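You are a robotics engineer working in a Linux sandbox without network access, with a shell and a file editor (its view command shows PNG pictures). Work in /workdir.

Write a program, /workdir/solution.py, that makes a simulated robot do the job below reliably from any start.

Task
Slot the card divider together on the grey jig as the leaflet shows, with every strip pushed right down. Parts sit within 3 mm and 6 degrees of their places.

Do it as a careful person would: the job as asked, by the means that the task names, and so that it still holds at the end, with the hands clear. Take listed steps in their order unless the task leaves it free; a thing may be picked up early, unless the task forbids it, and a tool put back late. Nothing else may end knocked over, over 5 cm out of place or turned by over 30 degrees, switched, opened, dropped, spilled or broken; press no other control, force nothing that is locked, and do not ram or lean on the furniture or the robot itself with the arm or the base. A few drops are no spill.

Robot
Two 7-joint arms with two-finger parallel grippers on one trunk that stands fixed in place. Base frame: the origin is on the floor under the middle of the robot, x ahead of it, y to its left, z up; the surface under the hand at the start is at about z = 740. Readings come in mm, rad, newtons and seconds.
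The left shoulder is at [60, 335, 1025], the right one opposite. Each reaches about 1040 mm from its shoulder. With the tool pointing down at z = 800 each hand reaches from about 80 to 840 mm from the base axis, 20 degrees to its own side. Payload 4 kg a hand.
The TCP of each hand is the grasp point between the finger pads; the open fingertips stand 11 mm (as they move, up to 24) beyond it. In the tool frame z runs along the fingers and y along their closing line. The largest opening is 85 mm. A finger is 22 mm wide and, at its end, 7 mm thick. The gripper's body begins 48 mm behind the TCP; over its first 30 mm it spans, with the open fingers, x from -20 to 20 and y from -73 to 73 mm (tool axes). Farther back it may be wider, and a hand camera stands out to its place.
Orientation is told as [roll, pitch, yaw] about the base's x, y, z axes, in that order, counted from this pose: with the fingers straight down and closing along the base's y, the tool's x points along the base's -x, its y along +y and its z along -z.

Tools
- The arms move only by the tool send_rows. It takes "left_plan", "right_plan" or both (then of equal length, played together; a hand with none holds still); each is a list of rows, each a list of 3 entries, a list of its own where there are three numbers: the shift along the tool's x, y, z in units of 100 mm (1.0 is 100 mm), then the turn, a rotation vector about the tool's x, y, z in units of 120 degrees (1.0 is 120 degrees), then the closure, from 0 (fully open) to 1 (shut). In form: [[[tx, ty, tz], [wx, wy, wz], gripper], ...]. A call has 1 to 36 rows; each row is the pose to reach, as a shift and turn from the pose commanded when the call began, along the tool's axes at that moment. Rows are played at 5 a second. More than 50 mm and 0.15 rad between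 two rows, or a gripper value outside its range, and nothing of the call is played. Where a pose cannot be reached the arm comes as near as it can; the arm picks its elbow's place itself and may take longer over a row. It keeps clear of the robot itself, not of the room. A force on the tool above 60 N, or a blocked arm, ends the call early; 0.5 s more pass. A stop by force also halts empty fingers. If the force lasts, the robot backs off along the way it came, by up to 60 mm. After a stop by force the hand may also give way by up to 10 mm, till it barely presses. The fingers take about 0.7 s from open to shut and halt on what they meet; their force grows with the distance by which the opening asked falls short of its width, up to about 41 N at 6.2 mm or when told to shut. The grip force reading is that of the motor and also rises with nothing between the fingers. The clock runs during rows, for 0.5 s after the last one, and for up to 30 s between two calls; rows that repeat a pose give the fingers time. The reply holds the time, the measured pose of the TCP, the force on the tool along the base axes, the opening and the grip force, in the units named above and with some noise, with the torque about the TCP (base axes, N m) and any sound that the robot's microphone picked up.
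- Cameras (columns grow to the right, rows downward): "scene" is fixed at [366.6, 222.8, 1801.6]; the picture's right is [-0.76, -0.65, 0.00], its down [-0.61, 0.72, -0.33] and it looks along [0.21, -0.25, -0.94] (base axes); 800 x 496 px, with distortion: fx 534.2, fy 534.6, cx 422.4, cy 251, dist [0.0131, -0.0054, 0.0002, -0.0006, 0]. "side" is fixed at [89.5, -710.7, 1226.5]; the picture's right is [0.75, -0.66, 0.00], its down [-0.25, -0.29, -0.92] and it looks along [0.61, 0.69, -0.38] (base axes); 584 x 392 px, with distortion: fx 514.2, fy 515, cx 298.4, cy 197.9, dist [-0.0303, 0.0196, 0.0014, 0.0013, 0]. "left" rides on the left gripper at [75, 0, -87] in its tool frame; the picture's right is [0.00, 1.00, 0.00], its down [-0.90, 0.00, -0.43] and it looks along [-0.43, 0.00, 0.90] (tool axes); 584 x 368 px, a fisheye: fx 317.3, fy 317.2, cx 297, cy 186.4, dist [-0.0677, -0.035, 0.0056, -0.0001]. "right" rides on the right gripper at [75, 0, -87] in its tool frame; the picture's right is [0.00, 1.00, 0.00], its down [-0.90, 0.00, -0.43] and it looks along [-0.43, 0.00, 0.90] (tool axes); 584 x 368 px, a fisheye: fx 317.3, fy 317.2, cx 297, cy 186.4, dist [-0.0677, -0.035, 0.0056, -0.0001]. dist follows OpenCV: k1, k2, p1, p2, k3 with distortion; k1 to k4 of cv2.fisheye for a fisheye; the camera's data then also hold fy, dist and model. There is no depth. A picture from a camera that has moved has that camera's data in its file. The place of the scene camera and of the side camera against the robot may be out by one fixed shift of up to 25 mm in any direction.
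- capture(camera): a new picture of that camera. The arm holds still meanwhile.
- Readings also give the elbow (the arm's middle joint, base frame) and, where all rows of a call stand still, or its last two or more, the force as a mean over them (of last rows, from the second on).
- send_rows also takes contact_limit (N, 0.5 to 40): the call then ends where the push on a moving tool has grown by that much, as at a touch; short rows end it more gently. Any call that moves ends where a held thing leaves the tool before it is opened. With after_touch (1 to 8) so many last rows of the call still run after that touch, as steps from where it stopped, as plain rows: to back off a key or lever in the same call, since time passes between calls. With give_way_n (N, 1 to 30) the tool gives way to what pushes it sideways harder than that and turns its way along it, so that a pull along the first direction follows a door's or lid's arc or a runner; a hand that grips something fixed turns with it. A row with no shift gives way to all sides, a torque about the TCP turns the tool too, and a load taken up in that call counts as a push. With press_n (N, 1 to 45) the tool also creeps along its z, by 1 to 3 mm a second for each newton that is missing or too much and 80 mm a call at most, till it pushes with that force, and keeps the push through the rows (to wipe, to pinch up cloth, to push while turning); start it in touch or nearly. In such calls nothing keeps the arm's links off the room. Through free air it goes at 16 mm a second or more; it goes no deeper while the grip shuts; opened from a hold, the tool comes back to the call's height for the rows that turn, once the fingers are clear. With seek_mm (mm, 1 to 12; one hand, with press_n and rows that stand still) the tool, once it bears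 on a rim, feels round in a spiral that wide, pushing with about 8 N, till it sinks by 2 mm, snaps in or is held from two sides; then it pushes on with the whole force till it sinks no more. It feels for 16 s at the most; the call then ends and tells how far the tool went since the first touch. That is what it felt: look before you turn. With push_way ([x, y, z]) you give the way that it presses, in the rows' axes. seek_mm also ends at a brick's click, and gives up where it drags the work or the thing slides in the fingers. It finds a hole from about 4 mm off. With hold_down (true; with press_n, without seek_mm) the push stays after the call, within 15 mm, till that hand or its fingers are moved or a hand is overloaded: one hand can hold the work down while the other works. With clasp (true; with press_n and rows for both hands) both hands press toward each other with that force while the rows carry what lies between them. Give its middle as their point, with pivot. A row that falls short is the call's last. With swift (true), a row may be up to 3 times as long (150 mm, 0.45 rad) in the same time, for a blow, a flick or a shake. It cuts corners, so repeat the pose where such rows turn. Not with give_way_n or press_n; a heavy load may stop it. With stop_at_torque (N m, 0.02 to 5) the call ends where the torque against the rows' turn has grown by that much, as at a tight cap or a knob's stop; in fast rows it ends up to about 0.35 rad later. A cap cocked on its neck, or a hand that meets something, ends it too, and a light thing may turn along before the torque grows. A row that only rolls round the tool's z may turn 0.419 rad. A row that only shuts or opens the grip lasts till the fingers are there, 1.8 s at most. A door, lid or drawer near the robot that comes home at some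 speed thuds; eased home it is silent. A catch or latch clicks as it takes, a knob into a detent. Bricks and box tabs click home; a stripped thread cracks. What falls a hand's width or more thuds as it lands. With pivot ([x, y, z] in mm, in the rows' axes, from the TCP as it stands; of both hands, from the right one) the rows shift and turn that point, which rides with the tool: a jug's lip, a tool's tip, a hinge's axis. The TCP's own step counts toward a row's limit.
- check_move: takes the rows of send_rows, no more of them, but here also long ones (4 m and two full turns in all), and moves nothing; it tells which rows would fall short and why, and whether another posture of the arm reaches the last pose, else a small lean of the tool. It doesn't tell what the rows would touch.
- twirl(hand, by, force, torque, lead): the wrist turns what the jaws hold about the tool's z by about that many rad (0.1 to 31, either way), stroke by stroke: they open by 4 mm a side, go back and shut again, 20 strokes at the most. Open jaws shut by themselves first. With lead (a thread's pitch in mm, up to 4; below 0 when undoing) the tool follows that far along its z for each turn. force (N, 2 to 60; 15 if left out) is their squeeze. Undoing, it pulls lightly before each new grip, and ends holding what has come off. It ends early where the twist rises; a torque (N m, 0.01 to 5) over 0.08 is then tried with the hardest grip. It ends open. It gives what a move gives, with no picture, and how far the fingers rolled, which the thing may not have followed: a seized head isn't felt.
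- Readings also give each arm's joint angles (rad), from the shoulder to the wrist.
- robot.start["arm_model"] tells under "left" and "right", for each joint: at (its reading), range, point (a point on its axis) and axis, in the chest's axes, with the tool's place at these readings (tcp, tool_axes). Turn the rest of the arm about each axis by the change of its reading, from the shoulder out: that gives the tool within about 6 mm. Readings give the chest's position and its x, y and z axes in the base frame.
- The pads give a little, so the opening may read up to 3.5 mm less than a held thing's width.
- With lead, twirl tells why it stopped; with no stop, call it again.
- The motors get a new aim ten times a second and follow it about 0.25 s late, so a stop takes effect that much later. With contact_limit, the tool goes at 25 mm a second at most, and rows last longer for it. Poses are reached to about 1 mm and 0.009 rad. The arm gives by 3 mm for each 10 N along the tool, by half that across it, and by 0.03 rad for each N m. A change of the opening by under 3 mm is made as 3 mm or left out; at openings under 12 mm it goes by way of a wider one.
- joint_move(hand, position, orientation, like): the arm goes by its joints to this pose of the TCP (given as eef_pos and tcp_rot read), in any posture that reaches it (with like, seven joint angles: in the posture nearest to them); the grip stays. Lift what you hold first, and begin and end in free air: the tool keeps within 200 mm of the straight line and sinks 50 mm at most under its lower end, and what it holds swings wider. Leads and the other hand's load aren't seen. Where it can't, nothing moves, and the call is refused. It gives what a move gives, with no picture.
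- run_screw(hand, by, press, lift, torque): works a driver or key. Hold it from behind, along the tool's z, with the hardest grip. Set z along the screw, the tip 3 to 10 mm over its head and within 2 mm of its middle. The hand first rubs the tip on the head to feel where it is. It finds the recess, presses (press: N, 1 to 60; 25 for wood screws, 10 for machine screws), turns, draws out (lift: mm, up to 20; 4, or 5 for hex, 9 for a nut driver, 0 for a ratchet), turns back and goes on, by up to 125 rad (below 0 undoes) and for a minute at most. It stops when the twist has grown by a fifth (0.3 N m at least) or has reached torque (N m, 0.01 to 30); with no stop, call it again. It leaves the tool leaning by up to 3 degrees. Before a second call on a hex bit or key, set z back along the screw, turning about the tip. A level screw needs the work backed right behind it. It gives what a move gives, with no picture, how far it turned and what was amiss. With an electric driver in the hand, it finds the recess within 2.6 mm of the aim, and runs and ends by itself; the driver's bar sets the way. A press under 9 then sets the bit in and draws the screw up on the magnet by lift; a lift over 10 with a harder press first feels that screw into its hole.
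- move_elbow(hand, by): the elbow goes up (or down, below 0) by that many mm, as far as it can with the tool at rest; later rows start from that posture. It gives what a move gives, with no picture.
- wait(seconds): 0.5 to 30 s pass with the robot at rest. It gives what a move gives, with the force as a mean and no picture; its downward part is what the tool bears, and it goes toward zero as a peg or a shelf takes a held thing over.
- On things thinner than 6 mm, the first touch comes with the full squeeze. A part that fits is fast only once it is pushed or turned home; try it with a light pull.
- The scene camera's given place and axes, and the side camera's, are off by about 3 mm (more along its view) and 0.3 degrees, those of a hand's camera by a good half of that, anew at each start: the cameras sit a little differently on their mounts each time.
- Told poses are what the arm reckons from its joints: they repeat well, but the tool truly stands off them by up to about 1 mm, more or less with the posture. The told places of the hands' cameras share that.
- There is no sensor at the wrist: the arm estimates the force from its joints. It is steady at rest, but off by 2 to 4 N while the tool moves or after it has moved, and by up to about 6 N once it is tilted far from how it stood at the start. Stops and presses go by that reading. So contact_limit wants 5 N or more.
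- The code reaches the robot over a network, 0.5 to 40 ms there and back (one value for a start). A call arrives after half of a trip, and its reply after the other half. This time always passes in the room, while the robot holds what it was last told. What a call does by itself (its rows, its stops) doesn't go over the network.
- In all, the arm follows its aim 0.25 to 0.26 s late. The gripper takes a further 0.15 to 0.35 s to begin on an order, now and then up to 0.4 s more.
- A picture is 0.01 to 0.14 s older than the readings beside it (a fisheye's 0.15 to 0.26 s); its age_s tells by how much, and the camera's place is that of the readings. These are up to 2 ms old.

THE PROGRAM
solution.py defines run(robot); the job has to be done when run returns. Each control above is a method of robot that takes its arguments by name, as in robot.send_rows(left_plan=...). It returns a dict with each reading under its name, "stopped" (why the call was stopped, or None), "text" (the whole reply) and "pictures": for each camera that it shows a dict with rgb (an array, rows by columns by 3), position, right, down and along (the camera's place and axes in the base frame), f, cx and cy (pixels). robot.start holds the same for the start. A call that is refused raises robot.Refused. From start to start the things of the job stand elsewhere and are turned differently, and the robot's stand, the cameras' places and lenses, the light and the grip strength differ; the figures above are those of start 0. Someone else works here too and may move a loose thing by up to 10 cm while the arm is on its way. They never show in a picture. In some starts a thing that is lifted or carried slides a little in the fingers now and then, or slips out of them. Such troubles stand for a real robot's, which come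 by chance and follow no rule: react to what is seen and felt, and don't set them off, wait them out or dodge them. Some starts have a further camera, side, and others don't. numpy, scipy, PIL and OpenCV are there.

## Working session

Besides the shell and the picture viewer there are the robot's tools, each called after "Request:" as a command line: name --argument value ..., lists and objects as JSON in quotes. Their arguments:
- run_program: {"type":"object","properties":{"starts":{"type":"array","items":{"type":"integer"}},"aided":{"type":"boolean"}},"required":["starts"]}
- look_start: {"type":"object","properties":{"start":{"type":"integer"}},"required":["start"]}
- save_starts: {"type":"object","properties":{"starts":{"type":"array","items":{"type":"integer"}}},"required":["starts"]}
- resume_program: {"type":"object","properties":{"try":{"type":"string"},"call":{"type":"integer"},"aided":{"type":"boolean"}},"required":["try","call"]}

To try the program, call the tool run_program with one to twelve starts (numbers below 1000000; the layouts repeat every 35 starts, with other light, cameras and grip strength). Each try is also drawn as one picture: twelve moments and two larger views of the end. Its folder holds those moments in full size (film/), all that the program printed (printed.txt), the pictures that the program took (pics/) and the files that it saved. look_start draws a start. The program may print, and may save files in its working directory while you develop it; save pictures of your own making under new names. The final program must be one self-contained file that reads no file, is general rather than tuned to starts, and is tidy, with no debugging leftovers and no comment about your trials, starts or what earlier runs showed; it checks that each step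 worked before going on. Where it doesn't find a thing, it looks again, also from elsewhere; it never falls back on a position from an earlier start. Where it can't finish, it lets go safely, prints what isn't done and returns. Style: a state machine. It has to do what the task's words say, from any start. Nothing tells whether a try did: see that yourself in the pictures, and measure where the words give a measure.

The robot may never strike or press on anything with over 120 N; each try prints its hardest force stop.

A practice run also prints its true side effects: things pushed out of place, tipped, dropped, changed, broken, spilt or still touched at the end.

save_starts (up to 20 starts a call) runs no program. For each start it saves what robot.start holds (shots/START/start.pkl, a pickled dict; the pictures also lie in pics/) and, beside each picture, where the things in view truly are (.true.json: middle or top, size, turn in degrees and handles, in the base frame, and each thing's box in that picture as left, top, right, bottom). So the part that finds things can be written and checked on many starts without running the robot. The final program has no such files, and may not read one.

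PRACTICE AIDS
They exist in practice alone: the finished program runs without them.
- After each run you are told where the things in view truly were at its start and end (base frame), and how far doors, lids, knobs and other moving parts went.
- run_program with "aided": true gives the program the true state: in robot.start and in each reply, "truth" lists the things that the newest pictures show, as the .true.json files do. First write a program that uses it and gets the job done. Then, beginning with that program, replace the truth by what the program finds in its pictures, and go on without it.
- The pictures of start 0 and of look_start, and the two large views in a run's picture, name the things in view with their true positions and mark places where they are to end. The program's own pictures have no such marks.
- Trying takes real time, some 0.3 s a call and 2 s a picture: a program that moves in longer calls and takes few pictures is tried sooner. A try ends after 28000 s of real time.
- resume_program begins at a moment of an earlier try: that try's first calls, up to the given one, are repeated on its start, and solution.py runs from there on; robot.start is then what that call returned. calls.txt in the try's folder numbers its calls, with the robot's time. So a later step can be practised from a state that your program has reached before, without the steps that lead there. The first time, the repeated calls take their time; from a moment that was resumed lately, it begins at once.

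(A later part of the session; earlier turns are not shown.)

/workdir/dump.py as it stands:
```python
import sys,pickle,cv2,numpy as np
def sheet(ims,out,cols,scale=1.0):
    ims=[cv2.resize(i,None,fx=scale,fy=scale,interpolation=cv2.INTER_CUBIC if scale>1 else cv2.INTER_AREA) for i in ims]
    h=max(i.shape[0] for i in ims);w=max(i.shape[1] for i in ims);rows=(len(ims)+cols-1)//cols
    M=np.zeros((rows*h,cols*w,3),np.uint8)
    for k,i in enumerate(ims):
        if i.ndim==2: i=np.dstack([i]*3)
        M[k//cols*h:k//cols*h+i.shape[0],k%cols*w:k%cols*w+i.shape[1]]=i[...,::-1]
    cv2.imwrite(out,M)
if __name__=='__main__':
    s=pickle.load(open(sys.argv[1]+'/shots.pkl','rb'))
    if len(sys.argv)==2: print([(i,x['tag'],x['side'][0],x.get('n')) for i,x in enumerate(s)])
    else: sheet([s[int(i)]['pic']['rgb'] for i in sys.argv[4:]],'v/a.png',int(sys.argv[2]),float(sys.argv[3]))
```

```bash
cd /workdir && cat src/e_job.py
```

```text
# ---------------------------------------------------------------- the job

CARRY_CLEARANCE = 28.0
SEATED = 2.5
CLASP = 28.0
SLANTS = [(0, 0), (-110, -100), (-110, 100), (110, 100), (110, -100)]


class Fixture:
    """The jig or a stand, with the strips that are in it. `home` is where it belongs."""

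    def __init__(self, name, body, front, side):
        self.name, self.body, self.front, self.side = name, body, front, side
        self.frame = self.home = None
        self.strips = []

    def blocks(self, frame=None):
        frame = frame or self.frame
        return self.body(frame) + [block for kind, place in self.strips for block in strip_blocks(kind, frame @ place)]


class State(Enum):
    SURVEY = auto()
    CALIBRATE = auto()
    DRAW_JIG_NEAR = auto()
    NEXT_STRIP = auto()
    PICK = auto()
    CARRY = auto()
    INSERT = auto()
    PRESS = auto()
    SET_DOWN = auto()
    SEARCH = auto()
    TAKE = auto()
    SLIDE_OUT = auto()
    PUT_BACK = auto()
    DONE = auto()


class Job:
    """The state machine: each state is a method that returns the next state."""

    def __init__(self, robot):
        self.robot = robot
        self.hands = {side: Hand(robot, side) for side in SHOULDER}
        self.jig = Fixture("jig", jig_blocks, JIG_HALF[0], "left")
        self.stands = {kind: Fixture(f"stand of the {kind.name} strips", partial(stand_blocks, kind),
                                     kind.stand_half[0], kind.side) for kind in KINDS}
        for kind, stand in self.stands.items():
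            stand.strips = [(kind, Frame.level(row, 0, STAND_FLOOR + HEIGHT / 2, 0)) for row in kind.rows]
        self.fixtures = [*self.stands.values(), self.jig]
        self.to_do = [(kind, place_on_jig(kind, offset)) for kind in KINDS for offset in kind.places]
        self.workplace = self.strip = self.in_hand = self.hold = None
        self.corners, self.random = {}, np.random.default_rng(0)
        self.visits = Counter()

    def run(self, state=State.SURVEY):
        while state is not State.DONE:
            self.visits[state] += 1
            if self.visits[state] > 25:
                raise Trouble(f"the step {state.name} keeps failing")
            state = getattr(self, state.name.lower())()

    # What the strip that is next in the leaflet's order needs.

    @property
    def kind(self):
        return self.to_do[0][0]

    @property
    def place(self):
        return self.jig.frame @ self.to_do[0][1]

    @property
    def hand(self):
        return self.hands[self.kind.side]

    def use(self, side):
        """The hand of that side, once the other one is out of its way."""
        self.hands["right" if side == "left" else "left"].park()
        return self.hands[side]

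    # Looking at the jig and the stands.

    def blocks(self, without=None):
        return [block for fixture in self.fixtures if fixture is not without and fixture.frame for block in fixture.blocks()]

    def fit(self, fixture, view, guess, search=0.0):
        """The fixture's frame as the view shows it, or None."""
        is_jig = fixture is self.jig
        frame, agreement = locate(view, fixture.blocks, self.blocks(fixture), guess, search, red_tops=is_jig)
        return frame if agreement > (0.28 if is_jig else 0.42) else None

    def find(self, fixture, hand, guess):
        """Searches for a fixture from above the guess, and then from all around it."""
        for shift in [(0, 0), (-60, 120), (-60, -120), (-160, 0), (120, 0)]:
            around = guess.shifted([*shift, 0])
            frame = self.fit(fixture, hand.look_down(around.origin, np.pi, 400.0), around, 200.0)
            if frame:
                return frame.at_height(TABLE_Z)
        raise Trouble(f"the {fixture.name} is not to be seen")

    def observe(self, fixture, hand, yaw=np.pi, point=np.zeros(3)):
        """Brings the fixture's frame up to date, and returns the view. A stand belongs where someone has put it."""
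        for _ in range(3):
            view = hand.look_down(fixture.frame.to_base(point), fixture.frame.yaw + yaw)
            frame = self.fit(fixture, view, fixture.frame)
            if frame:
                fixture.frame = frame.at_height(TABLE_Z)
                return view
            found = self.find(fixture, hand, fixture.frame)
            if fixture is not self.jig and not found.near(fixture.frame, 40.0):
                fixture.home = Frame(fixture.home.origin + found.origin - fixture.frame.origin, found.axes)
            fixture.frame = found
        raise Trouble(f"the {fixture.name} does not look as it should")

    # Getting ready.

    def survey(self):
        for side, hand in self.hands.items():
            hand.unwind(Frame(np.array([600.0, 300.0 * OUTWARD[side], 1020.0]), tool_axes(np.pi, CAMERA_LEAN)))
        for stand in self.stands.values():
            stand.frame = self.find(stand, self.hands[stand.side], Frame.level(680, 320 * OUTWARD[stand.side], TABLE_Z, 0))
        return State.CALIBRATE

    def calibrate(self):
        """Each camera sees its stand from two opposite yaws: half of the difference is the camera's own error."""
        for kind, stand in self.stands.items():
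            hand, frames = self.use(kind.side), []
            for yaw in (-kind.pick_yaw, kind.pick_yaw):
                frames.append(self.fit(stand, hand.look_down(stand.frame.to_base(-50 * X), stand.frame.yaw + yaw), stand.frame))
            if not all(frames):
                return State.SURVEY
            middle = Frame((frames[0].origin + frames[1].origin) / 2, frames[1].axes)
            stand.frame = stand.home = middle.at_height(TABLE_Z)
            error = frames[1].origin - middle.origin + (middle.origin[2] - TABLE_Z) * Z
            hand.camera_shift = hand.camera_shift - error @ hand.tool.axes
        between = np.mean([stand.frame.origin for stand in self.stands.values()], axis=0)
        self.jig.side = "left" if between[1] > 0 else "right"
        hand = self.use(self.jig.side)
        self.jig.frame = self.jig.home = self.find(self.jig, hand, Frame.level(*between, 0))
        self.observe(self.jig, hand)
        front_row = self.stands[LONG].frame.to_base(LONG.rows[0] * X)[0] - self.stand_overreach(LONG)
        pulls = [overreach(kind.side, grip_on(kind, self.jig.frame @ place).at_height(FREE_HEIGHT + 20)) + 15
                 for kind, place in self.to_do]
        self.workplace = self.jig.frame.shifted(-max(*pulls, self.jig.frame.to_base(max(LONG.places) * X)[0] - front_row) * X)
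        return State.DRAW_JIG_NEAR

    def stand_overreach(self, kind):
        last = self.stands[kind].frame @ Frame.level(kind.rows[-1], 0, STAND_FLOOR + HEIGHT / 2, 0)
        return max(overreach(kind.side, grip_on(kind, last).at_height(FREE_HEIGHT)), 0)

    def slide_jig(self, goal):
        """Clasps the jig's walls between the two hands, and slides it sideways and then ahead or back to the goal."""
        jig, hands = self.jig, [self.hands[side] for side in sorted(SHOULDER, key=lambda side: side != self.jig.side)]

        def poses(frame, gap, rise=0.0):
            return [frame.child([-50, OUTWARD[hand.side] * (WALL_OUT + FINGER_HALF + gap), WALL_TOP - 14 + tip_depth(0) + rise],
                                tool_axes(-OUTWARD[hand.side] * np.pi / 2)) for hand in hands]

        for hand in hands:
            hand.park()
        for hand, pose in zip(hands, poses(jig.frame, 5, 60)):
            hand.travel(pose, 0)
        if move_together(hands, poses(jig.frame, 5), step=5.0, contact_limit=12.0):
            move_together(hands, poses(jig.frame, -CLASP), step=5.0)
            lag = 6 * np.sign(goal.origin[0] - jig.frame.origin[0]) * X
            for stop in (goal.shifted((jig.frame.origin[0] - goal.origin[0]) * X), goal.shifted(lag)):
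                if not move_together(hands, poses(stop, -CLASP), step=5.0):
                    break
            shift = np.mean([hand.tool.origin - pose.origin for hand, pose in zip(hands, poses(goal, 0))], axis=0)
            jig.frame = goal.shifted(shift - lag / 2).at_height(TABLE_Z)
            move_together(hands, poses(jig.frame, 5), step=10.0)
        move_together(hands, [hand.aim.shifted(70 * Z) for hand in hands], step=25.0)

    def draw_jig_near(self):
        """Brings the jig within reach, and far enough forward for the long strips to pass the rows behind them."""
        self.slide_jig(self.workplace)
        return State.NEXT_STRIP

    # Slotting the strips in.

    def next_strip(self):
        """Looks at the jig, and then at the strip: the front one of its stand, unless one is already out."""
        if not self.to_do:
            return State.PUT_BACK
        kind, hand, stand = self.kind, self.use(self.kind.side), self.stands[self.kind]
        self.observe(self.jig, hand, kind.pick_yaw + self.to_do[0][1].yaw)
        if not self.jig.frame.near(self.workplace, 15.0, 0.1):
            return State.DRAW_JIG_NEAR
        if self.strip:
            view = hand.look_down(self.strip.origin, self.strip.yaw + kind.pick_yaw, 260.0, (-90, 0))
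            inverted = slide_to_fit(view, kind, self.strip.child(np.zeros(3), turn(Y, np.pi)), self.blocks())[1]
        else:
            row, inverted = stand.strips[0][1], 0.0
            view = self.observe(stand, hand, kind.pick_yaw, row.origin - 50 * X)
            del stand.strips[0]
            self.strip = stand.frame @ row
        self.strip, agreement = slide_to_fit(view, kind, self.strip, self.blocks())
        return State.PICK if agreement > max(inverted, 0.4) else State.SEARCH

    def pick(self):
        """Takes the upright strip by its top edge; a stand with rows out of reach is drawn nearer by it."""
        kind, hand, stand = self.kind, self.hand, self.stands[self.kind]
        grip = grip_on(kind, self.strip)
        if hand.travel(grip.shifted(38 * Z), 22.0) and hand.feel(grip):
            hand.grip(0)
        if not hand.holding:
            return State.SEARCH
        self.in_hand = (grip.inverse() @ self.strip).shifted((grip.origin - hand.tool.origin) @ grip.axes * [1, 0, 1])
        self.hold = Hold(hand.look(), hand.tool, self.in_hand)
        pull = self.stand_overreach(kind)
        if pull > 5 and abs(stand.frame.to_local(self.strip.origin)[0]) < stand.front:
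            hand.move(grip.shifted(-pull * X), step=10.0)
            stand.frame = stand.frame.shifted((hand.tool.origin[0] - grip.origin[0]) * X)
        return State.CARRY

    def carry_through(self, *poses):
        """Carries the held strip over the things, through the tool poses as seen from above; tells whether it is still held."""
        hand, blocks, goals = self.hand, self.blocks(), []
        outline = self.in_hand.to_base(strip_outline(self.kind))
        for leg in zip((hand.aim, *poses), poses):
            start, end = (pose.at_height(0) for pose in leg)
            points = np.array([pose.to_base(outline) for pose in (start, *way(start, end, 10.0))])
            height = heights_under(points, blocks, 12.0).max() + CARRY_CLEARANCE - points[..., 2].min()
            goals += [hand.within_reach(pose.at_height(height)) for pose in leg]
        hand.move(*goals, rest=1)
        self.strip = hand.tool @ self.in_hand
        return hand.holding

    def check_hold(self):
        """Looks at how the strip sits in the fingers; tells whether that is clear."""
        clear = self.hold.update(self.hand.look(), self.hand.tool)
        self.in_hand = self.hold.strip if clear else self.hold.first
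        self.strip = self.hand.tool @ self.in_hand
        return clear

    def carry(self):
        """Brings the strip to above its place, round the robot's side of the things."""
        goal = self.place @ self.in_hand.inverse()
        inner, outer = sorted((self.hand.aim, goal), key=lambda pose: pose.origin[0])
        if not self.carry_through(Frame(np.array([inner.origin[0], *outer.origin[1:]]), outer.axes), goal):
            return State.SEARCH
        return State.INSERT if self.check_hold() else State.SET_DOWN

    def insert(self):
        """Lowers the strip into its place. If it does not go down, it is tried again, and then with a new grip."""
        hand = self.hand
        seat = self.place @ self.in_hand.inverse()
        rim = WALL_TOP - JIG_FLOOR if self.kind is LONG else HEIGHT
        above = seat.shifted((rim + 4) * Z)
        hand.move(above, step=15.0, rest=1)
        hand.settle(above)
        down = hand.aim.shifted(-(rim + 12) * Z)
        if hand.holding and hand.wiggle(15.0):
            hand.feel(down)
        if not hand.holding:
            self.strip = self.place
            return State.SEARCH
        if self.check_hold() and self.strip.origin[2] < self.place.origin[2] + SEATED:
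            return State.PRESS
        return State.CARRY if self.visits[State.INSERT] % 2 else State.SET_DOWN

    def press(self):
        """Lets go and pushes the strip right down with the fingertips, which also tells its height."""
        hand, self.strip = self.hand, self.place
        top = grip_on(self.kind, self.place).shifted((tip_depth(0) + 1) * Z)
        if hand.holding:
            hand.grip(14.0)
            hand.move(hand.aim.shifted(max(top.origin[2] + 12 - hand.aim.origin[2], 36) * Z), step=20.0)
            hand.grip(0)
            hand.move(top.at_height(hand.aim.origin[2]))
        else:
            hand.travel(top.shifted(12 * Z), 0)
        touched = not hand.feel(top.shifted(-8 * Z))
        if not touched or abs(hand.tool.origin[2] - top.origin[2]) > SEATED + 1:
            return State.SEARCH
        self.jig.strips.append(self.to_do.pop(0))
        self.strip = None
        self.visits.clear()
        return State.NEXT_STRIP

    # Getting a strip back that has slipped.

    @property
    def yard(self):
        """An upright strip's frame on the free part of the table in front of the stand."""
        stand = self.stands[self.kind]
        ahead, aside, _ = stand.frame.origin
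        return Frame.level(ahead - stand.front - 150, aside + 30 * OUTWARD[stand.side], TABLE_Z + HEIGHT / 2, 0)

    def set_down(self):
        """Stands the held strip upright on the table, to take it anew."""
        hand = self.hand
        goal = min((self.yard.child(np.zeros(3), turn(Z, yaw)) @ self.in_hand.inverse() for yaw in (0, np.pi)),
                   key=lambda pose: abs(tilt_and_heading(pose.axes)[1] - tilt_and_heading(hand.aim.axes)[1]))
        if not self.carry_through(goal):
            return State.SEARCH
        hand.feel(goal.at_height(TABLE_Z + 45))
        hand.settle(goal.at_height(hand.tool.origin[2]))
        hand.grip(22.0)
        hand.move(hand.aim.shifted(45 * Z), step=10.0)
        self.strip = self.yard
        return State.NEXT_STRIP

    def search(self):
        """Finds the strip, from where it was last known, and chooses how to get hold of it."""
        kind, hand, stand = self.kind, self.hand, self.stands[self.kind]
        hand.grip(max(hand.opening, 22.0))
        self.observe(stand, hand)
        self.observe(self.jig, hand)
        rows = [stand.frame @ Frame.level(row, 0, STAND_FLOOR + HEIGHT / 2, 0) for row in kind.rows[:len(kind.rows) - len(stand.strips)]]
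        for around in (self.strip, self.yard, stand.frame, self.jig.frame):
            views = [hand.look_down(around.origin, np.pi, 330.0, offset) for offset in SLANTS]
            strip, score = find_stray(kind, views, self.blocks(), around.origin, [*rows, self.place])
            if score > 0.45:
                break
        else:
            raise Trouble(f"a {kind.name} strip has fallen and is not to be seen")
        self.strip = strip
        if same_place(strip, self.place, 4.0):
            return State.PRESS
        for row in rows:
            if same_place(strip, row, 18.0):
                self.strip = row
                return State.NEXT_STRIP
        if strip.to_base(strip_outline(kind))[:, 2].max() < TABLE_Z + 9:
            return State.SLIDE_OUT
        return State.TAKE

    def take(self):
        """Takes the strip by its faces, as it lies. If there is no room for that, it is dragged toward the open table."""
        kind, hand = self.kind, self.hand
        blocks = self.blocks()
        pinch = plan_pinch(kind, self.strip, partial(clearance, blocks=blocks, corner=self.corners.get(kind)), self.random)
        if not pinch:
            self.drag(self.yard.origin)
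            return State.SEARCH
        before = pinch.tool.child(-35 * Z)
        if hand.travel(before, pinch.opening):
            hand.feel(pinch.tool)
        if not hand.tool.near(pinch.tool, 8.0):
            hand.move(before)
            return State.SEARCH
        hand.grip(0)
        hand.move(hand.aim.shifted(50 * Z), step=8.0, rest=2)
        self.in_hand = pinch.strip
        return State.SET_DOWN if hand.holding else State.SEARCH

    def drag(self, goal):
        """Presses lightly on the strip and draws it toward the goal."""
        hand = self.hand
        tool, shift = plan_drag(self.kind, self.strip, goal, self.blocks(), self.random)
        if hand.travel(tool.shifted(25 * Z), 0) and not hand.feel(tool.shifted(-10 * Z)):
            pressed = hand.tool.shifted(-2.5 * Z)
            hand.move(pressed, pressed.shifted(shift), step=6.0)
            self.strip = self.strip.shifted((hand.tool.origin - pressed.origin) * [1, 1, 0])
        hand.move(hand.aim.shifted(30 * Z), step=15.0)

    def slide_out(self):
        """Works a strip that lies flat over the table's corner, with its top edge away from the robot's shoulder."""
        kind, hand = self.kind, self.hand
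        if kind not in self.corners:
            guess = Frame.level(*(self.stands[kind].home.origin[:2] + [-390, 240 * OUTWARD[kind.side]]), TABLE_Z,
                                OUTWARD[kind.side] * 0.75 * np.pi)
            self.corners[kind] = find_corner(hand.look_down(guess.origin, np.pi, 420.0), guess)
        corner = self.corners[kind]
        if not corner:
            raise Trouble("the table's corner is not to be seen")
        view = hand.look_down(self.strip.origin, np.pi)
        guesses = [laid_flat(self.strip.child(np.zeros(3), turn(Y, flip))) for flip in (0, np.pi)]
        strip, agreement = max((locate(view, partial(strip_blocks, kind), self.blocks(), guess, 48.0) for guess in guesses),
                               key=lambda fit: fit[1])
        if agreement < 0.4:
            return State.SEARCH
        self.strip = laid_flat(strip)
        facing = -OUTWARD[kind.side] * corner.axes[:, 1]
        goal = corner.to_base(-42 * X) + 22 * facing
        angle = np.arctan2(np.cross(strip.axes[:, 2], facing)[2], strip.axes[:, 2] @ facing)
        if abs(angle) > 0.2:
            if heights_under(strip.origin[None], self.blocks(), kind.length / 2 + 5) == TABLE_Z:
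                self.turn_flat(np.clip(angle, -1.2, 1.2))
            else:
                self.drag(self.yard.origin)
        elif np.linalg.norm((goal - strip.origin)[:2]) > 12:
            self.drag(goal)
        else:
            return State.TAKE
        return State.SLIDE_OUT

    def turn_flat(self, angle):
        """Turns a strip on the table between the fingertips, which stay wider apart than it is."""
        hand, opening = self.hand, HEIGHT + 8
        play = np.sign(angle) * 0.3
        first = np.pi + wrap(self.strip.yaw + np.pi / 2 + (angle + play) / 2, np.pi) - (angle + play) / 2
        around = Frame(self.strip.at_height(TABLE_Z + tip_depth(opening)).origin, tool_axes(first))
        if hand.travel(around.shifted(15 * Z), opening) and not hand.feel(around.shifted(-8 * Z)):
            down = around.at_height(hand.tool.origin[2] - 0.5)
            hand.move(*(Frame(down.origin, tool_axes(first + share)) for share in (0, angle + play, angle)))
            self.strip = Frame(self.strip.origin, turn(Z, angle) @ self.strip.axes)
        hand.grip(FULL_OPENING)

    # Tidying up.

    def put_back(self):
        """Moves the stands and the jig back, till the pictures show each of them at its home."""
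        for fixture in self.fixtures:
            self.observe(fixture, self.use(fixture.side))
            if fixture is self.jig and not fixture.frame.near(fixture.home, 10.0, 0.1):
                self.slide_jig(fixture.home)
                return State.PUT_BACK
            if fixture.home.origin[0] - fixture.frame.origin[0] > 10:
                self.push_home(fixture)
                return State.PUT_BACK
        for hand in self.hands.values():
            hand.park()
        return State.DONE

    def push_home(self, stand):
        """Pushes a stand by its front edge, with the open fingertips."""
        hand = self.hands[stand.side]
        contact = Frame(np.array([-stand.front - FINGER_HALF, 0, 2.5 + tip_depth(FULL_OPENING)]), tool_axes(np.pi))
        before = stand.frame @ contact.shifted(-12 * X)
        if hand.travel(before.shifted(35 * Z), FULL_OPENING) and hand.feel(before):
            hand.feel(stand.home @ contact, 15.0)
            stand.frame = stand.home.shifted(hand.tool.origin - stand.home.to_base(contact.origin)).at_height(TABLE_Z)
            hand.move(hand.aim.shifted(-15 * X))


def run(robot):
    job = Job(robot)
    try:
        job.run()
    except (Trouble, robot.Refused) as trouble:
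        print(f"Stopped, with {len(job.to_do)} strips not in place: {trouble}")
```

```bash
cd /workdir && cat src/b_sight.py
```

```text
# ---------------------------------------------------------------- seeing

TINTS = np.array([0.0, 0.4, 1.6, 0.85, 0.9])


class View:
    """A picture of a hand's camera, with the camera's place."""

    def __init__(self, picture, hand):
        self.position = np.array(picture["position"], float) + hand.tool.axes @ hand.camera_shift
        self.axes = Rotation.from_matrix(np.array([picture[k] for k in ("right", "down", "along")]).T).as_matrix()
        self.focal = np.array([picture["f"], picture["fy"]])
        self.centre = np.array([picture["cx"], picture["cy"]])
        self.lens = np.r_[np.array(picture["dist"])[::-1], 1.0]
        self.rgb = cv2.GaussianBlur(picture["rgb"].astype(np.float32), (0, 0), 0.6) + 6
        self.shape = self.rgb.shape[:2]
        red, green, blue = np.moveaxis(self.rgb, -1, 0)
        self.grey = self.rgb.mean(-1)
        self.light = np.log(self.grey)
        self.red = np.clip((np.log(red / green) - 0.3) / 0.25, 0, 1)
        self.tan = np.clip((np.log(red / blue) - 0.08) / 0.32, 0, 1) * (1 - self.red)
        self.tint = np.interp(np.log(red / green), (-0.2, 0.0, 0.25, 0.65), (-0.2, 0.4, 1.0, 1.6))
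        self.lit_red = np.maximum(red - 1.25 * green, 0)
        self.lit_red /= np.percentile(self.lit_red[self.red > 0.9], 80) if (self.red > 0.9).any() else 255
        self.rays = self.pixel_rays()
        self.free = self.free_of_gripper(hand.tool, hand.width)

    def project(self, points):
        seen = (points - self.position) @ self.axes
        radius = np.hypot(seen[..., 0], seen[..., 1]) + 1e-9
        angle = np.minimum(np.arctan2(radius, seen[..., 2]), 1.3)
        return seen[..., :2] * (angle * np.polyval(self.lens, angle ** 2) / radius)[..., None] * self.focal + self.centre

    def pixel_offsets(self):
        return (np.moveaxis(np.indices(self.shape)[::-1], 0, -1) - self.centre) / self.focal + 1e-9

    def pixel_rays(self):
        offsets, angles = self.pixel_offsets(), np.linspace(0, 1.3, 200)
        angle = np.interp(np.linalg.norm(offsets, axis=-1), angles * np.polyval(self.lens, angles ** 2), angles)[..., None]
        return np.concatenate([unit(offsets) * np.sin(angle), np.cos(angle)], -1) @ self.axes.T

    def free_of_gripper(self, tool, opening):
        """1 where the picture shows the room, 0 on the gripper and beyond the lens's circle."""
        free = (np.linalg.norm(self.pixel_offsets(), axis=-1) < 0.9).astype(np.float32)
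        free[-14:] = 0
        balls = gripper_balls(opening)
        centres = tool.to_base(balls[:, :3])
        sizes = self.focal[0] * (balls[:, 3] + 4.5) / np.linalg.norm(centres - self.position, axis=1)
        for pixel, size in zip(self.project(centres), sizes):
            cv2.circle(free, (int(pixel[0]), int(pixel[1])), int(size), 0, -1)
        return free

    def sample(self, image, points, outside=0.0):
        pixels = self.project(points)
        return ndimage.map_coordinates(image, [pixels[..., 1], pixels[..., 0]], order=1, cval=outside)

    def render(self, blocks):
        """What the picture would show of the blocks and the table: distance, material and face of each pixel."""
        rays = self.rays
        distance = (TABLE_Z - self.position[2]) / np.minimum(rays[..., 2], -1e-3)
        material, face = np.full(self.shape, GREEN), np.zeros(self.shape, int)
        for frame, half, stuff in blocks:
            outline = self.project(frame.to_base(lattice(*[np.linspace(-h, h, 2 + int(h / 15)) for h in half])))
            low, high = np.maximum(outline.min(0) - 2, 0).astype(int), np.maximum(outline.max(0) + 3, 0).astype(int)
            window = np.s_[low[1]:high[1], low[0]:high[0]]
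            local, start = rays[window] @ frame.axes + 1e-12, frame.to_local(self.position)
            entries, exits = ((side * np.sign(local) * half - start) / local for side in (-1, 1))
            entry = entries.max(-1)
            hit = (entry < exits.min(-1)) & (entry > 0) & (entry < distance[window])
            distance[window][hit], material[window][hit] = entry[hit], stuff
            face[window][hit] = entries.argmax(-1)[hit] + 1
        return distance, material, face

    def visible(self, points, distance, slack=3.0):
        """Whether nothing of a rendering, nor the gripper, hides the points."""
        return ((self.sample(distance, points) + slack > np.linalg.norm(points - self.position, axis=-1))
                & (self.sample(self.free, points) > 0.99))


def relief(image, valid, blur):
    """How each valid pixel stands out from the valid ones around it."""
    around = cv2.GaussianBlur(image * valid, (0, 0), blur) / (cv2.GaussianBlur(valid, (0, 0), blur) + 1e-6)
    return (image - around) * valid


class Pattern:
    """What a view should show of a thing. `behind` holds each pixel's distance to the other things."""

    def __init__(self, view, blocks, behind, red_tops=False):
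        distance, material, face = view.render(blocks)
        hidden = (behind < distance) | (red_tops & (material == CARD))
        self.view, self.image = view, view.lit_red if red_tops else view.tint
        self.valid = view.free * ~ndimage.binary_dilation(hidden, iterations=2)
        self.expected = ((material == RED) & (face == 3) if red_tops else TINTS[material]).astype(np.float32)
        self.distance, self.covered = distance, material != GREEN

    def pick(self, wanted, anchors, count):
        """Some of the wanted pixels, and their places at the distance of the nearest anchor pixel."""
        chosen = np.random.default_rng(0).permutation(np.flatnonzero(wanted))[:count]
        nearest = ndimage.distance_transform_edt(~anchors, return_distances=False, return_indices=True)
        distance = self.distance[tuple(nearest)].reshape(-1, 1)[chosen]
        return chosen, self.view.position + self.view.rays.reshape(-1, 3)[chosen] * distance

    def areas(self):
        """Points on and around the thing, and a score for how well their tints match."""
        chosen, points = self.pick(ndimage.maximum_filter(self.covered, 51) * self.valid, self.covered, 800)
        expected = cv2.GaussianBlur(self.expected, (0, 0), 4).ravel()[chosen]
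        image = np.where(self.view.free, cv2.GaussianBlur(self.image, (0, 0), 4), np.nan)
        return points, lambda moved: -np.nan_to_num(np.abs(self.view.sample(image, moved, np.nan) - expected), nan=0.2).sum(-1)

    def outlines(self, blur):
        """Points along the thing's outlines, and a score for how well their contrasts match."""
        weights = relief(self.expected, self.valid, blur)
        chosen, points = self.pick(np.abs(weights) > 0.03, weights > 0.03, int(400 + 3000 / blur))
        image = relief(self.image, self.view.free, blur)
        return points, lambda moved: self.view.sample(image, moved) @ weights.ravel()[chosen]

    def agreement(self):
        """The correlation between the expected and the seen outlines; 0 if bare table shows in the thing's place."""
        tint, valid = cv2.GaussianBlur(self.view.tint, (0, 0), 2), self.valid > 0
        inside, around = tint[valid & ndimage.binary_erosion(self.covered, iterations=3)], tint[valid & ~self.covered]
        if around.size and (inside < np.percentile(around, 20) + 0.17).sum() > 0.04 * inside.size + 300:
            return 0.0
        expected, seen = (relief(image, self.valid, 3.0) for image in (self.expected, self.image))
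        near = np.abs(expected) > 0.03
        return expected[near] @ seen[near] / (np.linalg.norm(expected[near]) * np.linalg.norm(seen[near]) + 1e-9)


def best_fit(frame, points, score, spans, steps):
    """Shifts the frame along its x, y and z and turns it to where its points score best."""
    points, heading = points - frame.origin, turn(Z, -frame.yaw)
    best, spans, steps = np.zeros(4), np.array(spans, float), np.array(steps, float)
    for _ in range(4):
        tries = best + lattice(*[step * np.arange(-count, count + 1) for step, count in zip(steps, np.round(spans / steps))])
        scores = [score(points @ turn(Z, -part[:, 3]) + (frame.origin + part[:, :3] @ heading)[:, None])
                  for part in np.array_split(tries, 1 + len(tries) // 500)]
        best, steps = tries[np.concatenate(scores).argmax()], steps / 2
        spans = steps * (spans > 0)
    return Frame(frame.origin + best[:3] @ heading, turn(Z, best[3]) @ frame.axes)


def locate(view, shape, others, frame, search=0.0, red_tops=False):
    """Fits a thing that is about at the frame, or up to `search` away; returns its frame and its agreement."""
    behind = view.render(others)[0]
    for spans, steps in [((search, search, 0, 0.45), (16, 16, 1, 0.15)), ((48, 48, 0, 0.1), (8, 8, 1, 0.1))] if search else []:
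        frame = best_fit(frame, *Pattern(view, shape(frame), behind).areas(), spans, steps)
    for blur, spans, steps in [(3.0, (9, 9, 0, 0.06), (3, 3, 1, 0.03)), (2.0, (3, 3, 4, 0.016), (1.5, 1.5, 4, 0.008))]:
        frame = best_fit(frame, *Pattern(view, shape(frame), behind).outlines(blur), spans, steps)
    frame = best_fit(frame, *Pattern(view, shape(frame), behind, red_tops).outlines(1.3), (1, 1, 2, 0.006), (0.5, 0.5, 2, 0.003))
    return frame, Pattern(view, shape(frame), behind).agreement()


def slide_to_fit(view, kind, strip, others):
    """Fits an upright strip along its own length; returns its frame and its agreement."""
    behind = view.render(others)[0]
    for blur, span, step in [(3.0, 18, 2), (1.5, 2, 0.5)]:
        strip = best_fit(strip, *Pattern(view, strip_blocks(kind, strip), behind).outlines(blur), (0, span, 0, 0), (1, step, 1, 1))
    return strip, Pattern(view, strip_blocks(kind, strip), behind).agreement()


def find_corner(view, guess):
    """The frame of the table's cut corner, with x pointing off the table, or None."""
    red, green, blue = np.moveaxis(np.log(view.rgb), -1, 0)
    greenness = np.where(view.free, np.clip(green - (red + blue) / 2, -0.05, 0.2), np.nan)
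    offsets = lattice((-32, -14, -6, -2, 2, 6, 14, 32), np.arange(-70, 71, 10), [0])
    edges = [ORIGIN] + [Frame.level(0, side * CORNER_CUT / 2, 0, side * np.pi / 4).child(side * 70 * Y) for side in (-1, 1)]
    inside = np.tile(offsets[:, 0] < 0, len(edges))

    def points(corner):
        return np.concatenate([(corner @ edge).to_base(offsets) for edge in edges])

    def contrast(moved):
        values = view.sample(greenness, moved, np.nan)
        pairs = values[..., inside] - np.flip(values[..., ~inside].reshape(*values.shape[:-1], len(edges), 4, -1), -2).reshape(*values.shape[:-1], -1)
        return np.nan_to_num(pairs).mean(-1)

    corner = best_fit(guess, points(guess), contrast, (144, 144, 0, 0.1), (12, 12, 1, 0.1))
    return corner if contrast(points(corner)) > 0.04 else None


def flutes(view, points, across):
    """The corrugation of a cut edge, sampled each half mm: its wave, and how clearly it shows.

    The two halves of the edge turn light and dark in turn, half a period apart.
    """
    halves = np.stack([view.sample(view.grey, points + side * across) + 1 for side in (0.65, -0.65)])
    halves = halves / ndimage.uniform_filter1d(halves, int(2 * FLUTE), axis=-1) - 1
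    turning = halves * np.exp(1j * np.pi * np.arange(halves.shape[-1]) / FLUTE)
    one, other = ndimage.uniform_filter1d(turning, int(4 * FLUTE), axis=-1)
    opposed = -(one * other.conj()).real
    return halves[0] - halves[1], np.sign(opposed) * np.sqrt(np.abs(opposed))


class Hold:
    """How a strip sits in the fingers, told from the corrugation that the hand's camera sees on its top edge."""

    ALONG = np.arange(-70, 90, 0.5)
    SHOWN = ((ALONG > -54) & (ALONG < -24)) | ((ALONG > 25) & (ALONG < 80))

    def __init__(self, view, tool, strip):
        self.first = self.strip = strip
        self.top = self.first.to_base([0, 0, HEIGHT / 2])[2]
        self.wave = unit(self.read(view, tool)[self.SHOWN])

    def read(self, view, tool):
        offset, slope = lattice(np.arange(-3, 3.1, 0.1), np.arange(-0.012, 0.013, 0.002)).T[..., None]
        lines = np.stack(np.broadcast_arrays(self.ALONG, offset + slope * self.ALONG, self.top), -1)
        waves, strengths = flutes(view, tool.to_base(lines), tool.axes[:, 1])
        best = strengths[:, self.SHOWN].sum(-1).argmax()
        self.line = offset[best, 0], slope[best, 0]
        return waves[best]

    def update(self, view, tool):
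        """Finds out how the strip has slid, sunk and tilted; tells whether the view bears that out."""
        wave, camera, along = self.read(view, tool), tool.to_local(view.position), self.ALONG[self.SHOWN]

        def match(motions):
            slide, sink, tilt = motions.T[..., None]
            x, z = slide + along * np.cos(tilt), self.top + sink - along * np.sin(tilt)
            seen = camera[0] + (x - camera[0]) * (self.top - camera[2]) / (z - camera[2])
            return unit(np.interp(seen, self.ALONG, wave) + 1e-9) @ self.wave - 0.01 * np.abs(slide[:, 0])

        ranges = np.arange(-4.5, 4.6, 0.9), np.arange(-16, 23, 0.8), np.arange(-0.3, 0.31, 0.012)
        matches = match(lattice(*ranges)).reshape([len(values) for values in ranges])
        peaks = np.where(matches == ndimage.maximum_filter(matches, 3), matches, -1).ravel()
        fits = [optimize.minimize(lambda motion: -match(motion[None] * [1, 1, 0.01])[0], start * [1, 1, 100], method="Powell")
                for start in lattice(*ranges)[np.argsort(-peaks)[:12]]]
        best = min(fits, key=lambda fit: fit.fun)
        slide, self.sink, self.tilt = best.x * [1, 1, 0.01]
        pivot, tilted = self.top * Z, turn(Y, self.tilt)
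        self.strip = Frame(pivot + [slide, 0, self.sink] + tilted @ (self.first.origin - pivot), tilted @ self.first.axes)
        self.match = -best.fun
        return self.match > 0.8
```

```bash
cd /workdir && cat src/d_stray.py src/d_take.py; cat dev.py; ls runs
```

```text
# ---------------------------------------------------------------- finding a strip that has fallen

class Evidence:
    """What a view shows beyond the known things, projected onto the table, which is taken as the complex plane.

    area: above 0 where a stray face explains the picture better than the known things do.
    edges: the unexplained edges, with twice their direction as the phase.
    cover: the height of the known thing that each line of sight meets.
    """

    SIZE = 720

    def __init__(self, view, blocks, middle):
        self.corner = middle[:2] - self.SIZE / 2
        self.camera = (view.position - [*self.corner, TABLE_Z]).astype(np.float32)
        floor = lattice(*[np.arange(self.SIZE)] * 2, [0]) + [*self.corner, TABLE_Z]
        pixels = view.project(floor).reshape(self.SIZE, self.SIZE, 2).astype(np.float32)

        def flat(image):
            return cv2.remap(image.astype(np.float32), pixels, None, cv2.INTER_LINEAR)

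        distance, material, face = view.render(blocks)
        steps = sum(ndimage.morphological_gradient(image, 2) > 0 for image in (material, face))
        expected = flat((steps > 0) | (ndimage.morphological_gradient(distance, 2) > 8))
        free, tan = cv2.erode(flat(view.free), np.ones((5, 5))), flat(view.tan)
        colour = cv2.GaussianBlur(np.log(flat(view.rgb) + 12), (0, 0), 0.8)
        slopes = ((1j * (np.gradient(colour, axis=0) + 1j * np.gradient(colour, axis=1))) ** 2).mean(-1)
        edges = slopes / (np.abs(slopes) + 0.035 ** 2)
        rough = cv2.GaussianBlur(np.abs(edges) ** 2, (0, 0), 1.5)
        strange = cv2.erode(flat(~np.isin(material, (WOOD, CARD))), np.ones((5, 5)))
        missing = cv2.GaussianBlur(expected, (0, 0), 1.0) * np.clip(1 - 3 * rough, 0, 1)
        self.area = free * (tan * np.maximum(strange, 1.5 * missing) - 1.5 * (1 - cv2.dilate(tan, np.ones((3, 3)))) - 0.6 * rough * (1 - strange))
        self.edges = free * edges * cv2.dilate(tan, np.ones((5, 5))) * (1 - 0.85 * cv2.dilate(expected, np.ones((5, 5))))
        self.cover = cv2.erode(flat(view.position[2] + distance * view.rays[..., 2] - TABLE_Z), np.ones((3, 3))).ravel()

    def blur(self, width):
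        """Sets how wide, in mm, the evidence is spread out for scoring."""
        area = cv2.GaussianBlur(self.area, (0, 0), width)
        edges = ndimage.gaussian_filter(self.edges.astype(np.complex64), width) * np.sqrt(width)
        self.spread = area.astype(np.float32).ravel(), edges.astype(np.complex64).ravel()

    def look_up(self, points):
        """For points given from the map's corner: their cells, whether they are in sight, and the rays to them."""
        rays = points - self.camera
        rays /= -rays[..., 2:]
        row, column = (np.clip(self.camera[k] + 0.5 + rays[..., k] * self.camera[2], 0, self.SIZE - 1).astype(np.int32) for k in (0, 1))
        cells = row * self.SIZE + column
        return cells, points[..., 2] > self.cover[cells] - 3, rays

    def score(self, faces, normals, outlines, directions):
        cells, seen, rays = self.look_up(faces)
        area = (self.spread[0][cells] * seen).mean(-1) * np.abs((rays[:, len(rays[0]) // 2] * normals).sum(-1))
        cells, seen, rays = self.look_up(outlines)
        along = directions[..., :2] + rays[..., :2] * directions[..., 2:]
        along = along[..., 0] + 1j * along[..., 1]
        return area + 1.5 * ((self.spread[1][cells] * (along ** 2).conj()).real / (np.abs(along) + 0.1) * seen).mean(-1)


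def strip_samples(kind):
    """Points on a strip's face, and points on its outline with the outline's direction there."""
    slotted, middles, half = 1 if kind.slots_up else -1, teeth(kind).mean(1), kind.length / 2
    faces = lattice([0], np.add.outer(middles, (-8, 8)).ravel(), (-26, -9, 9, 26))
    lengthwise = lattice([0], np.add.outer(middles, (-8, 8)).ravel(), (-HEIGHT / 2, HEIGHT / 2))
    across = np.r_[lattice([0], (-half, half), (-27, -9, 9, 27)), lattice([0], kind.slots, (8 * slotted, 23 * slotted))]
    return faces, np.r_[lengthwise, across], np.repeat([Y, Z], (len(lengthwise), len(across)), axis=0)


def find_stray(kind, views, blocks, middle, likely):
    """The pose of a strip that the views show about the middle, besides the known blocks, and its score.

    Many random poses climb side by side while the evidence is sharpened, and the worse ones drop out.
    """
    evidence = [Evidence(view, blocks, middle) for view in views]
    samples = [part.astype(np.float32) for part in strip_samples(kind)]
    corner, random = np.array([*evidence[0].corner, TABLE_Z]), np.random.default_rng(0)

    def scores(origins, axes):
        faces, outlines, directions = (part @ axes.transpose(0, 2, 1).astype(np.float32) for part in samples)
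        shift = (origins - corner)[:, None].astype(np.float32)
        faces, outlines = faces + shift, outlines + shift
        sunk = np.maximum(-outlines[..., 2], 0).mean(-1)
        return np.mean([each.score(faces, axes[..., 0], outlines, directions) for each in evidence], axis=0) - 0.02 * sunk

    count = 60000
    origins = np.c_[middle[:2] + random.uniform(-140, 140, (count, 2)), np.zeros(count)]
    angles = np.c_[random.uniform(-np.pi, np.pi, count), random.normal(0, 0.15, count),
                   np.pi / 2 * random.integers(-1, 2, count) + random.normal(0, 0.35, count)]
    axes = Rotation.from_euler("ZXY", angles).as_matrix()
    origins[:, 2] = TABLE_Z + np.abs(axes[:, 2]) @ [1.5, kind.length / 2, HEIGHT / 2] + np.minimum(random.exponential(25, count), 92)
    for width, keep, brood, rounds in [(9, 500, 10, 5), (6, 250, 14, 6), (4, 100, 24, 8), (2.5, 30, 40, 10), (1.5, 8, 80, 10)]:
        for each in evidence:
            each.blur(width)
        if len(origins) < count:
            origins = np.tile(origins, (2, 1))
            axes = np.r_[axes, axes @ turn(Y, np.pi)]
        origins, axes = np.r_[origins, [pose.origin for pose in likely]], np.r_[axes, [pose.axes for pose in likely]]
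        best = np.concatenate([scores(origins[k:k + 4000], axes[k:k + 4000]) for k in range(0, len(origins), 4000)])
        kept = np.argsort(-best)[:keep]
        origins, axes, best = origins[kept], axes[kept], best[kept]
        for _ in range(rounds):
            size = width * random.uniform(0.1, 1.6, (keep * brood, 1))
            moved = np.repeat(origins, brood, 0) + size * random.normal(size=(keep * brood, 3))
            turned = np.repeat(axes, brood, 0) @ Rotation.from_rotvec(size * random.normal(size=(keep * brood, 3)) / [90, 35, 90]).as_matrix()
            tried = scores(moved, turned)
            top = tried.reshape(keep, brood).argmax(1) + brood * np.arange(keep)
            better = tried[top] > best
            origins[better], axes[better], best[better] = moved[top[better]], turned[top[better]], tried[top[better]]
    return Frame(origins[best.argmax()], axes[best.argmax()]), best.max()


# ---------------------------------------------------------------- getting hold of a strip that has fallen

BITE = 19.0


@dataclass
class Pinch:
    """A way to take a strip by its faces: the tool's pose and opening, and how the strip then sits in the fingers."""
    tool: Frame
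    opening: float
    strip: Frame


def pinch_on(strip, along, slant, skew, yaw):
    """A pinch on the top edge. The tool is slanted in the strip's plane, and skewed out of it."""
    edge = strip.child([0, along, HEIGHT / 2], turn(X, slant))
    opening = 17 + BITE * abs(np.tan(skew))
    middle = edge.child(-BITE / 2 / np.cos(skew) * Z, turn(Y, skew) @ tool_axes(yaw))
    shut = edge.child((tip_depth(0) - BITE) * Z, tool_axes(yaw))
    return Pinch(middle.child((BITE / 2 - tip_depth(opening)) * Z), opening, shut.inverse() @ strip)


def plan_pinch(kind, strip, room, random):
    """The best pinch for which the arm has the reach and the hand has room, or None."""
    end = kind.length / 2 - FINGER_HALF - 2
    options = lattice(np.linspace(-end, end, 25), (-0.7, -0.35, 0, 0.35, 0.7), np.arange(-0.87, 0.9, 0.174), (-np.pi / 2, np.pi / 2))
    costs = np.abs(options) @ [0.02, 3, 7, 0] + random.uniform(0, 1, len(options))
    best, best_merit = None, -np.inf
    for option, cost in sorted(zip(options, costs), key=lambda pair: pair[1]):
        if 9 - cost < best_merit:
            break
        pinch = pinch_on(strip, *option)
        tilt, heading = tilt_and_heading(pinch.tool.axes)
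        approach = [pinch.tool.child(-back * Z) for back in (0, 15, 35)]
        if np.linalg.norm(tilt) < 1.1 and abs(heading - np.pi) < 2.1 and all(reachable(kind.side, pose) for pose in approach):
            balls = hand_balls(pinch.opening)
            gap = (room(np.array([pose.to_base(balls[:, :3]) for pose in approach])) - balls[:, 3]).min()
            merit = min(gap, 9) - cost - 2 * np.linalg.norm(tilt)
            if gap > 2 and merit > best_merit:
                best, best_merit = pinch, merit
    return best


def plan_drag(kind, strip, goal, blocks, random):
    """Where to press on a strip with the shut fingers, and by what shift to drag it toward the goal."""
    wanted = (goal - strip.origin) * [1, 1, 0]
    shifts = turn(Z, np.array([0, 0.35, -0.35, 0.7, -0.7, 1.05, -1.05, 1.5, -1.5])) @ wanted
    paths = np.linspace(0, 1, 2 + int(np.linalg.norm(wanted) / 8))[:, None, None] * shifts
    outline = strip.to_base(strip_outline(kind))
    snags = (heights_under(outline + paths[:, :, None], blocks, 3.0) > outline[:, 2] + 3).sum(-1)
    gains = np.linalg.norm(wanted) - np.linalg.norm(wanted - paths, axis=-1) + 0.3 * np.minimum(np.linalg.norm(paths, axis=-1), 60)
    balls, plans = hand_balls(0), []
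    for spot, yaw in product(lattice([0], np.linspace(-0.4, 0.4, 7) * kind.length, (-24, 0, 24, 35)), (0, np.pi / 2)):
        axes = tool_axes(np.pi + wrap(strip.yaw + yaw, np.pi))
        tool = Frame(strip.to_base(spot) + tip_depth(0) * Z, axes)
        points = tool.to_base(balls[::3, :3])
        hindered = (heights_under(points + paths[:, :, None], blocks, 9.0) > points[:, 2] - balls[::3, 3] + 2).any(-1)
        hindered |= snags > snags[0] + 1
        hindered |= ~np.apply_along_axis(lambda shift: reachable(kind.side, tool.shifted(shift)), -1, paths)
        merits = np.where(np.logical_or.accumulate(hindered), -np.inf, gains)
        best = np.unravel_index(merits.argmax(), merits.shape)
        plans.append((merits[best] * random.uniform(0.9, 1) - np.abs(spot) @ [0, 0.1, 0.5], tool, paths[best]))
    return max(plans, key=lambda plan: plan[0])[1:]
"""Offline helpers (development only)."""
import glob,pickle,sys
for f in sorted(glob.glob('/workdir/src/[a-y]*.py')): exec(compile(open(f).read(),f,'exec'))
from dump import sheet
np.set_printoptions(precision=2,suppress=True,linewidth=200)
class FakeHand:
    def __init__(s,x,shift=(0,0,0)):
        s.tool=Frame(x['at'],x['axes']);s.camera_shift=np.array(x.get('shift',shift),float);s.width=x.get('width',3 if x['tag'] in('grip','hover') else 85)
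def view(x,shift=(0,0,0)): return View(x['pic'],FakeHand(x,shift))
def tframe(t,z=None):
    return Frame.level(*t['centre'][:2],t['centre'][2] if z is None else z,np.radians(t['yaw']+90))
def tblocks(truth):
    b=[]
    for t in truth:
        n=t['name']
        if n=='divider jig': b+=jig_blocks(tframe(t,740))
        elif 'stand' in n: b+=stand_blocks(LONG if 'long' in n else SHORT,tframe(t,740))
        elif 'strip' in n and t['tilt']<3: b+=strip_blocks(LONG if 'long' in n else SHORT,tframe(t))
    return b
def load(run): return pickle.load(open(f'/workdir/runs/{run}/shots.pkl','rb'))
def fixtures(x):
    fs=[Fixture('long',partial(stand_blocks,LONG),100,'left'),Fixture('short',partial(stand_blocks,SHORT),117.5,'right'),Fixture('jig',jig_blocks,107.5,'left')]
    for f,(fr,st) in zip(fs,x['fix']):
        f.frame=None if fr is None else Frame(*fr);f.strips=[(LONG if k=='long' else SHORT,Frame(o,a)) for k,o,a in st]
    return fs
def likely(x,kind):
    fs=fixtures(x);st=fs[0 if kind is LONG else 1];n=x['n'];off=(LONG.places+SHORT.places)[n]
    return [st.frame@Frame.level(row,0,41,0) for row in kind.rows[:len(kind.rows)-len(st.strips)]]+[fs[2].frame@place_on_jig(kind,off)]
003_start0
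004_start1
005_start1
006_start17
007_start17
007_start28
007_start33
007_start52
007_start63
007_start68
008_start103
008_start138
008_start17
008_start68
009_start13
009_start3
010_start13
010_start2
010_start5
010_start9
011_start103
012_start103
013_start103
014_start103
015_start103
016_start103
017_start201
017_start202
017_start203
017_start204
017_start205
017_start206
017_start207
017_start208
018_start208
019_start208
020_start208
021_start103
021_start211
021_start212
022_start103
023_start208
023_start211
```

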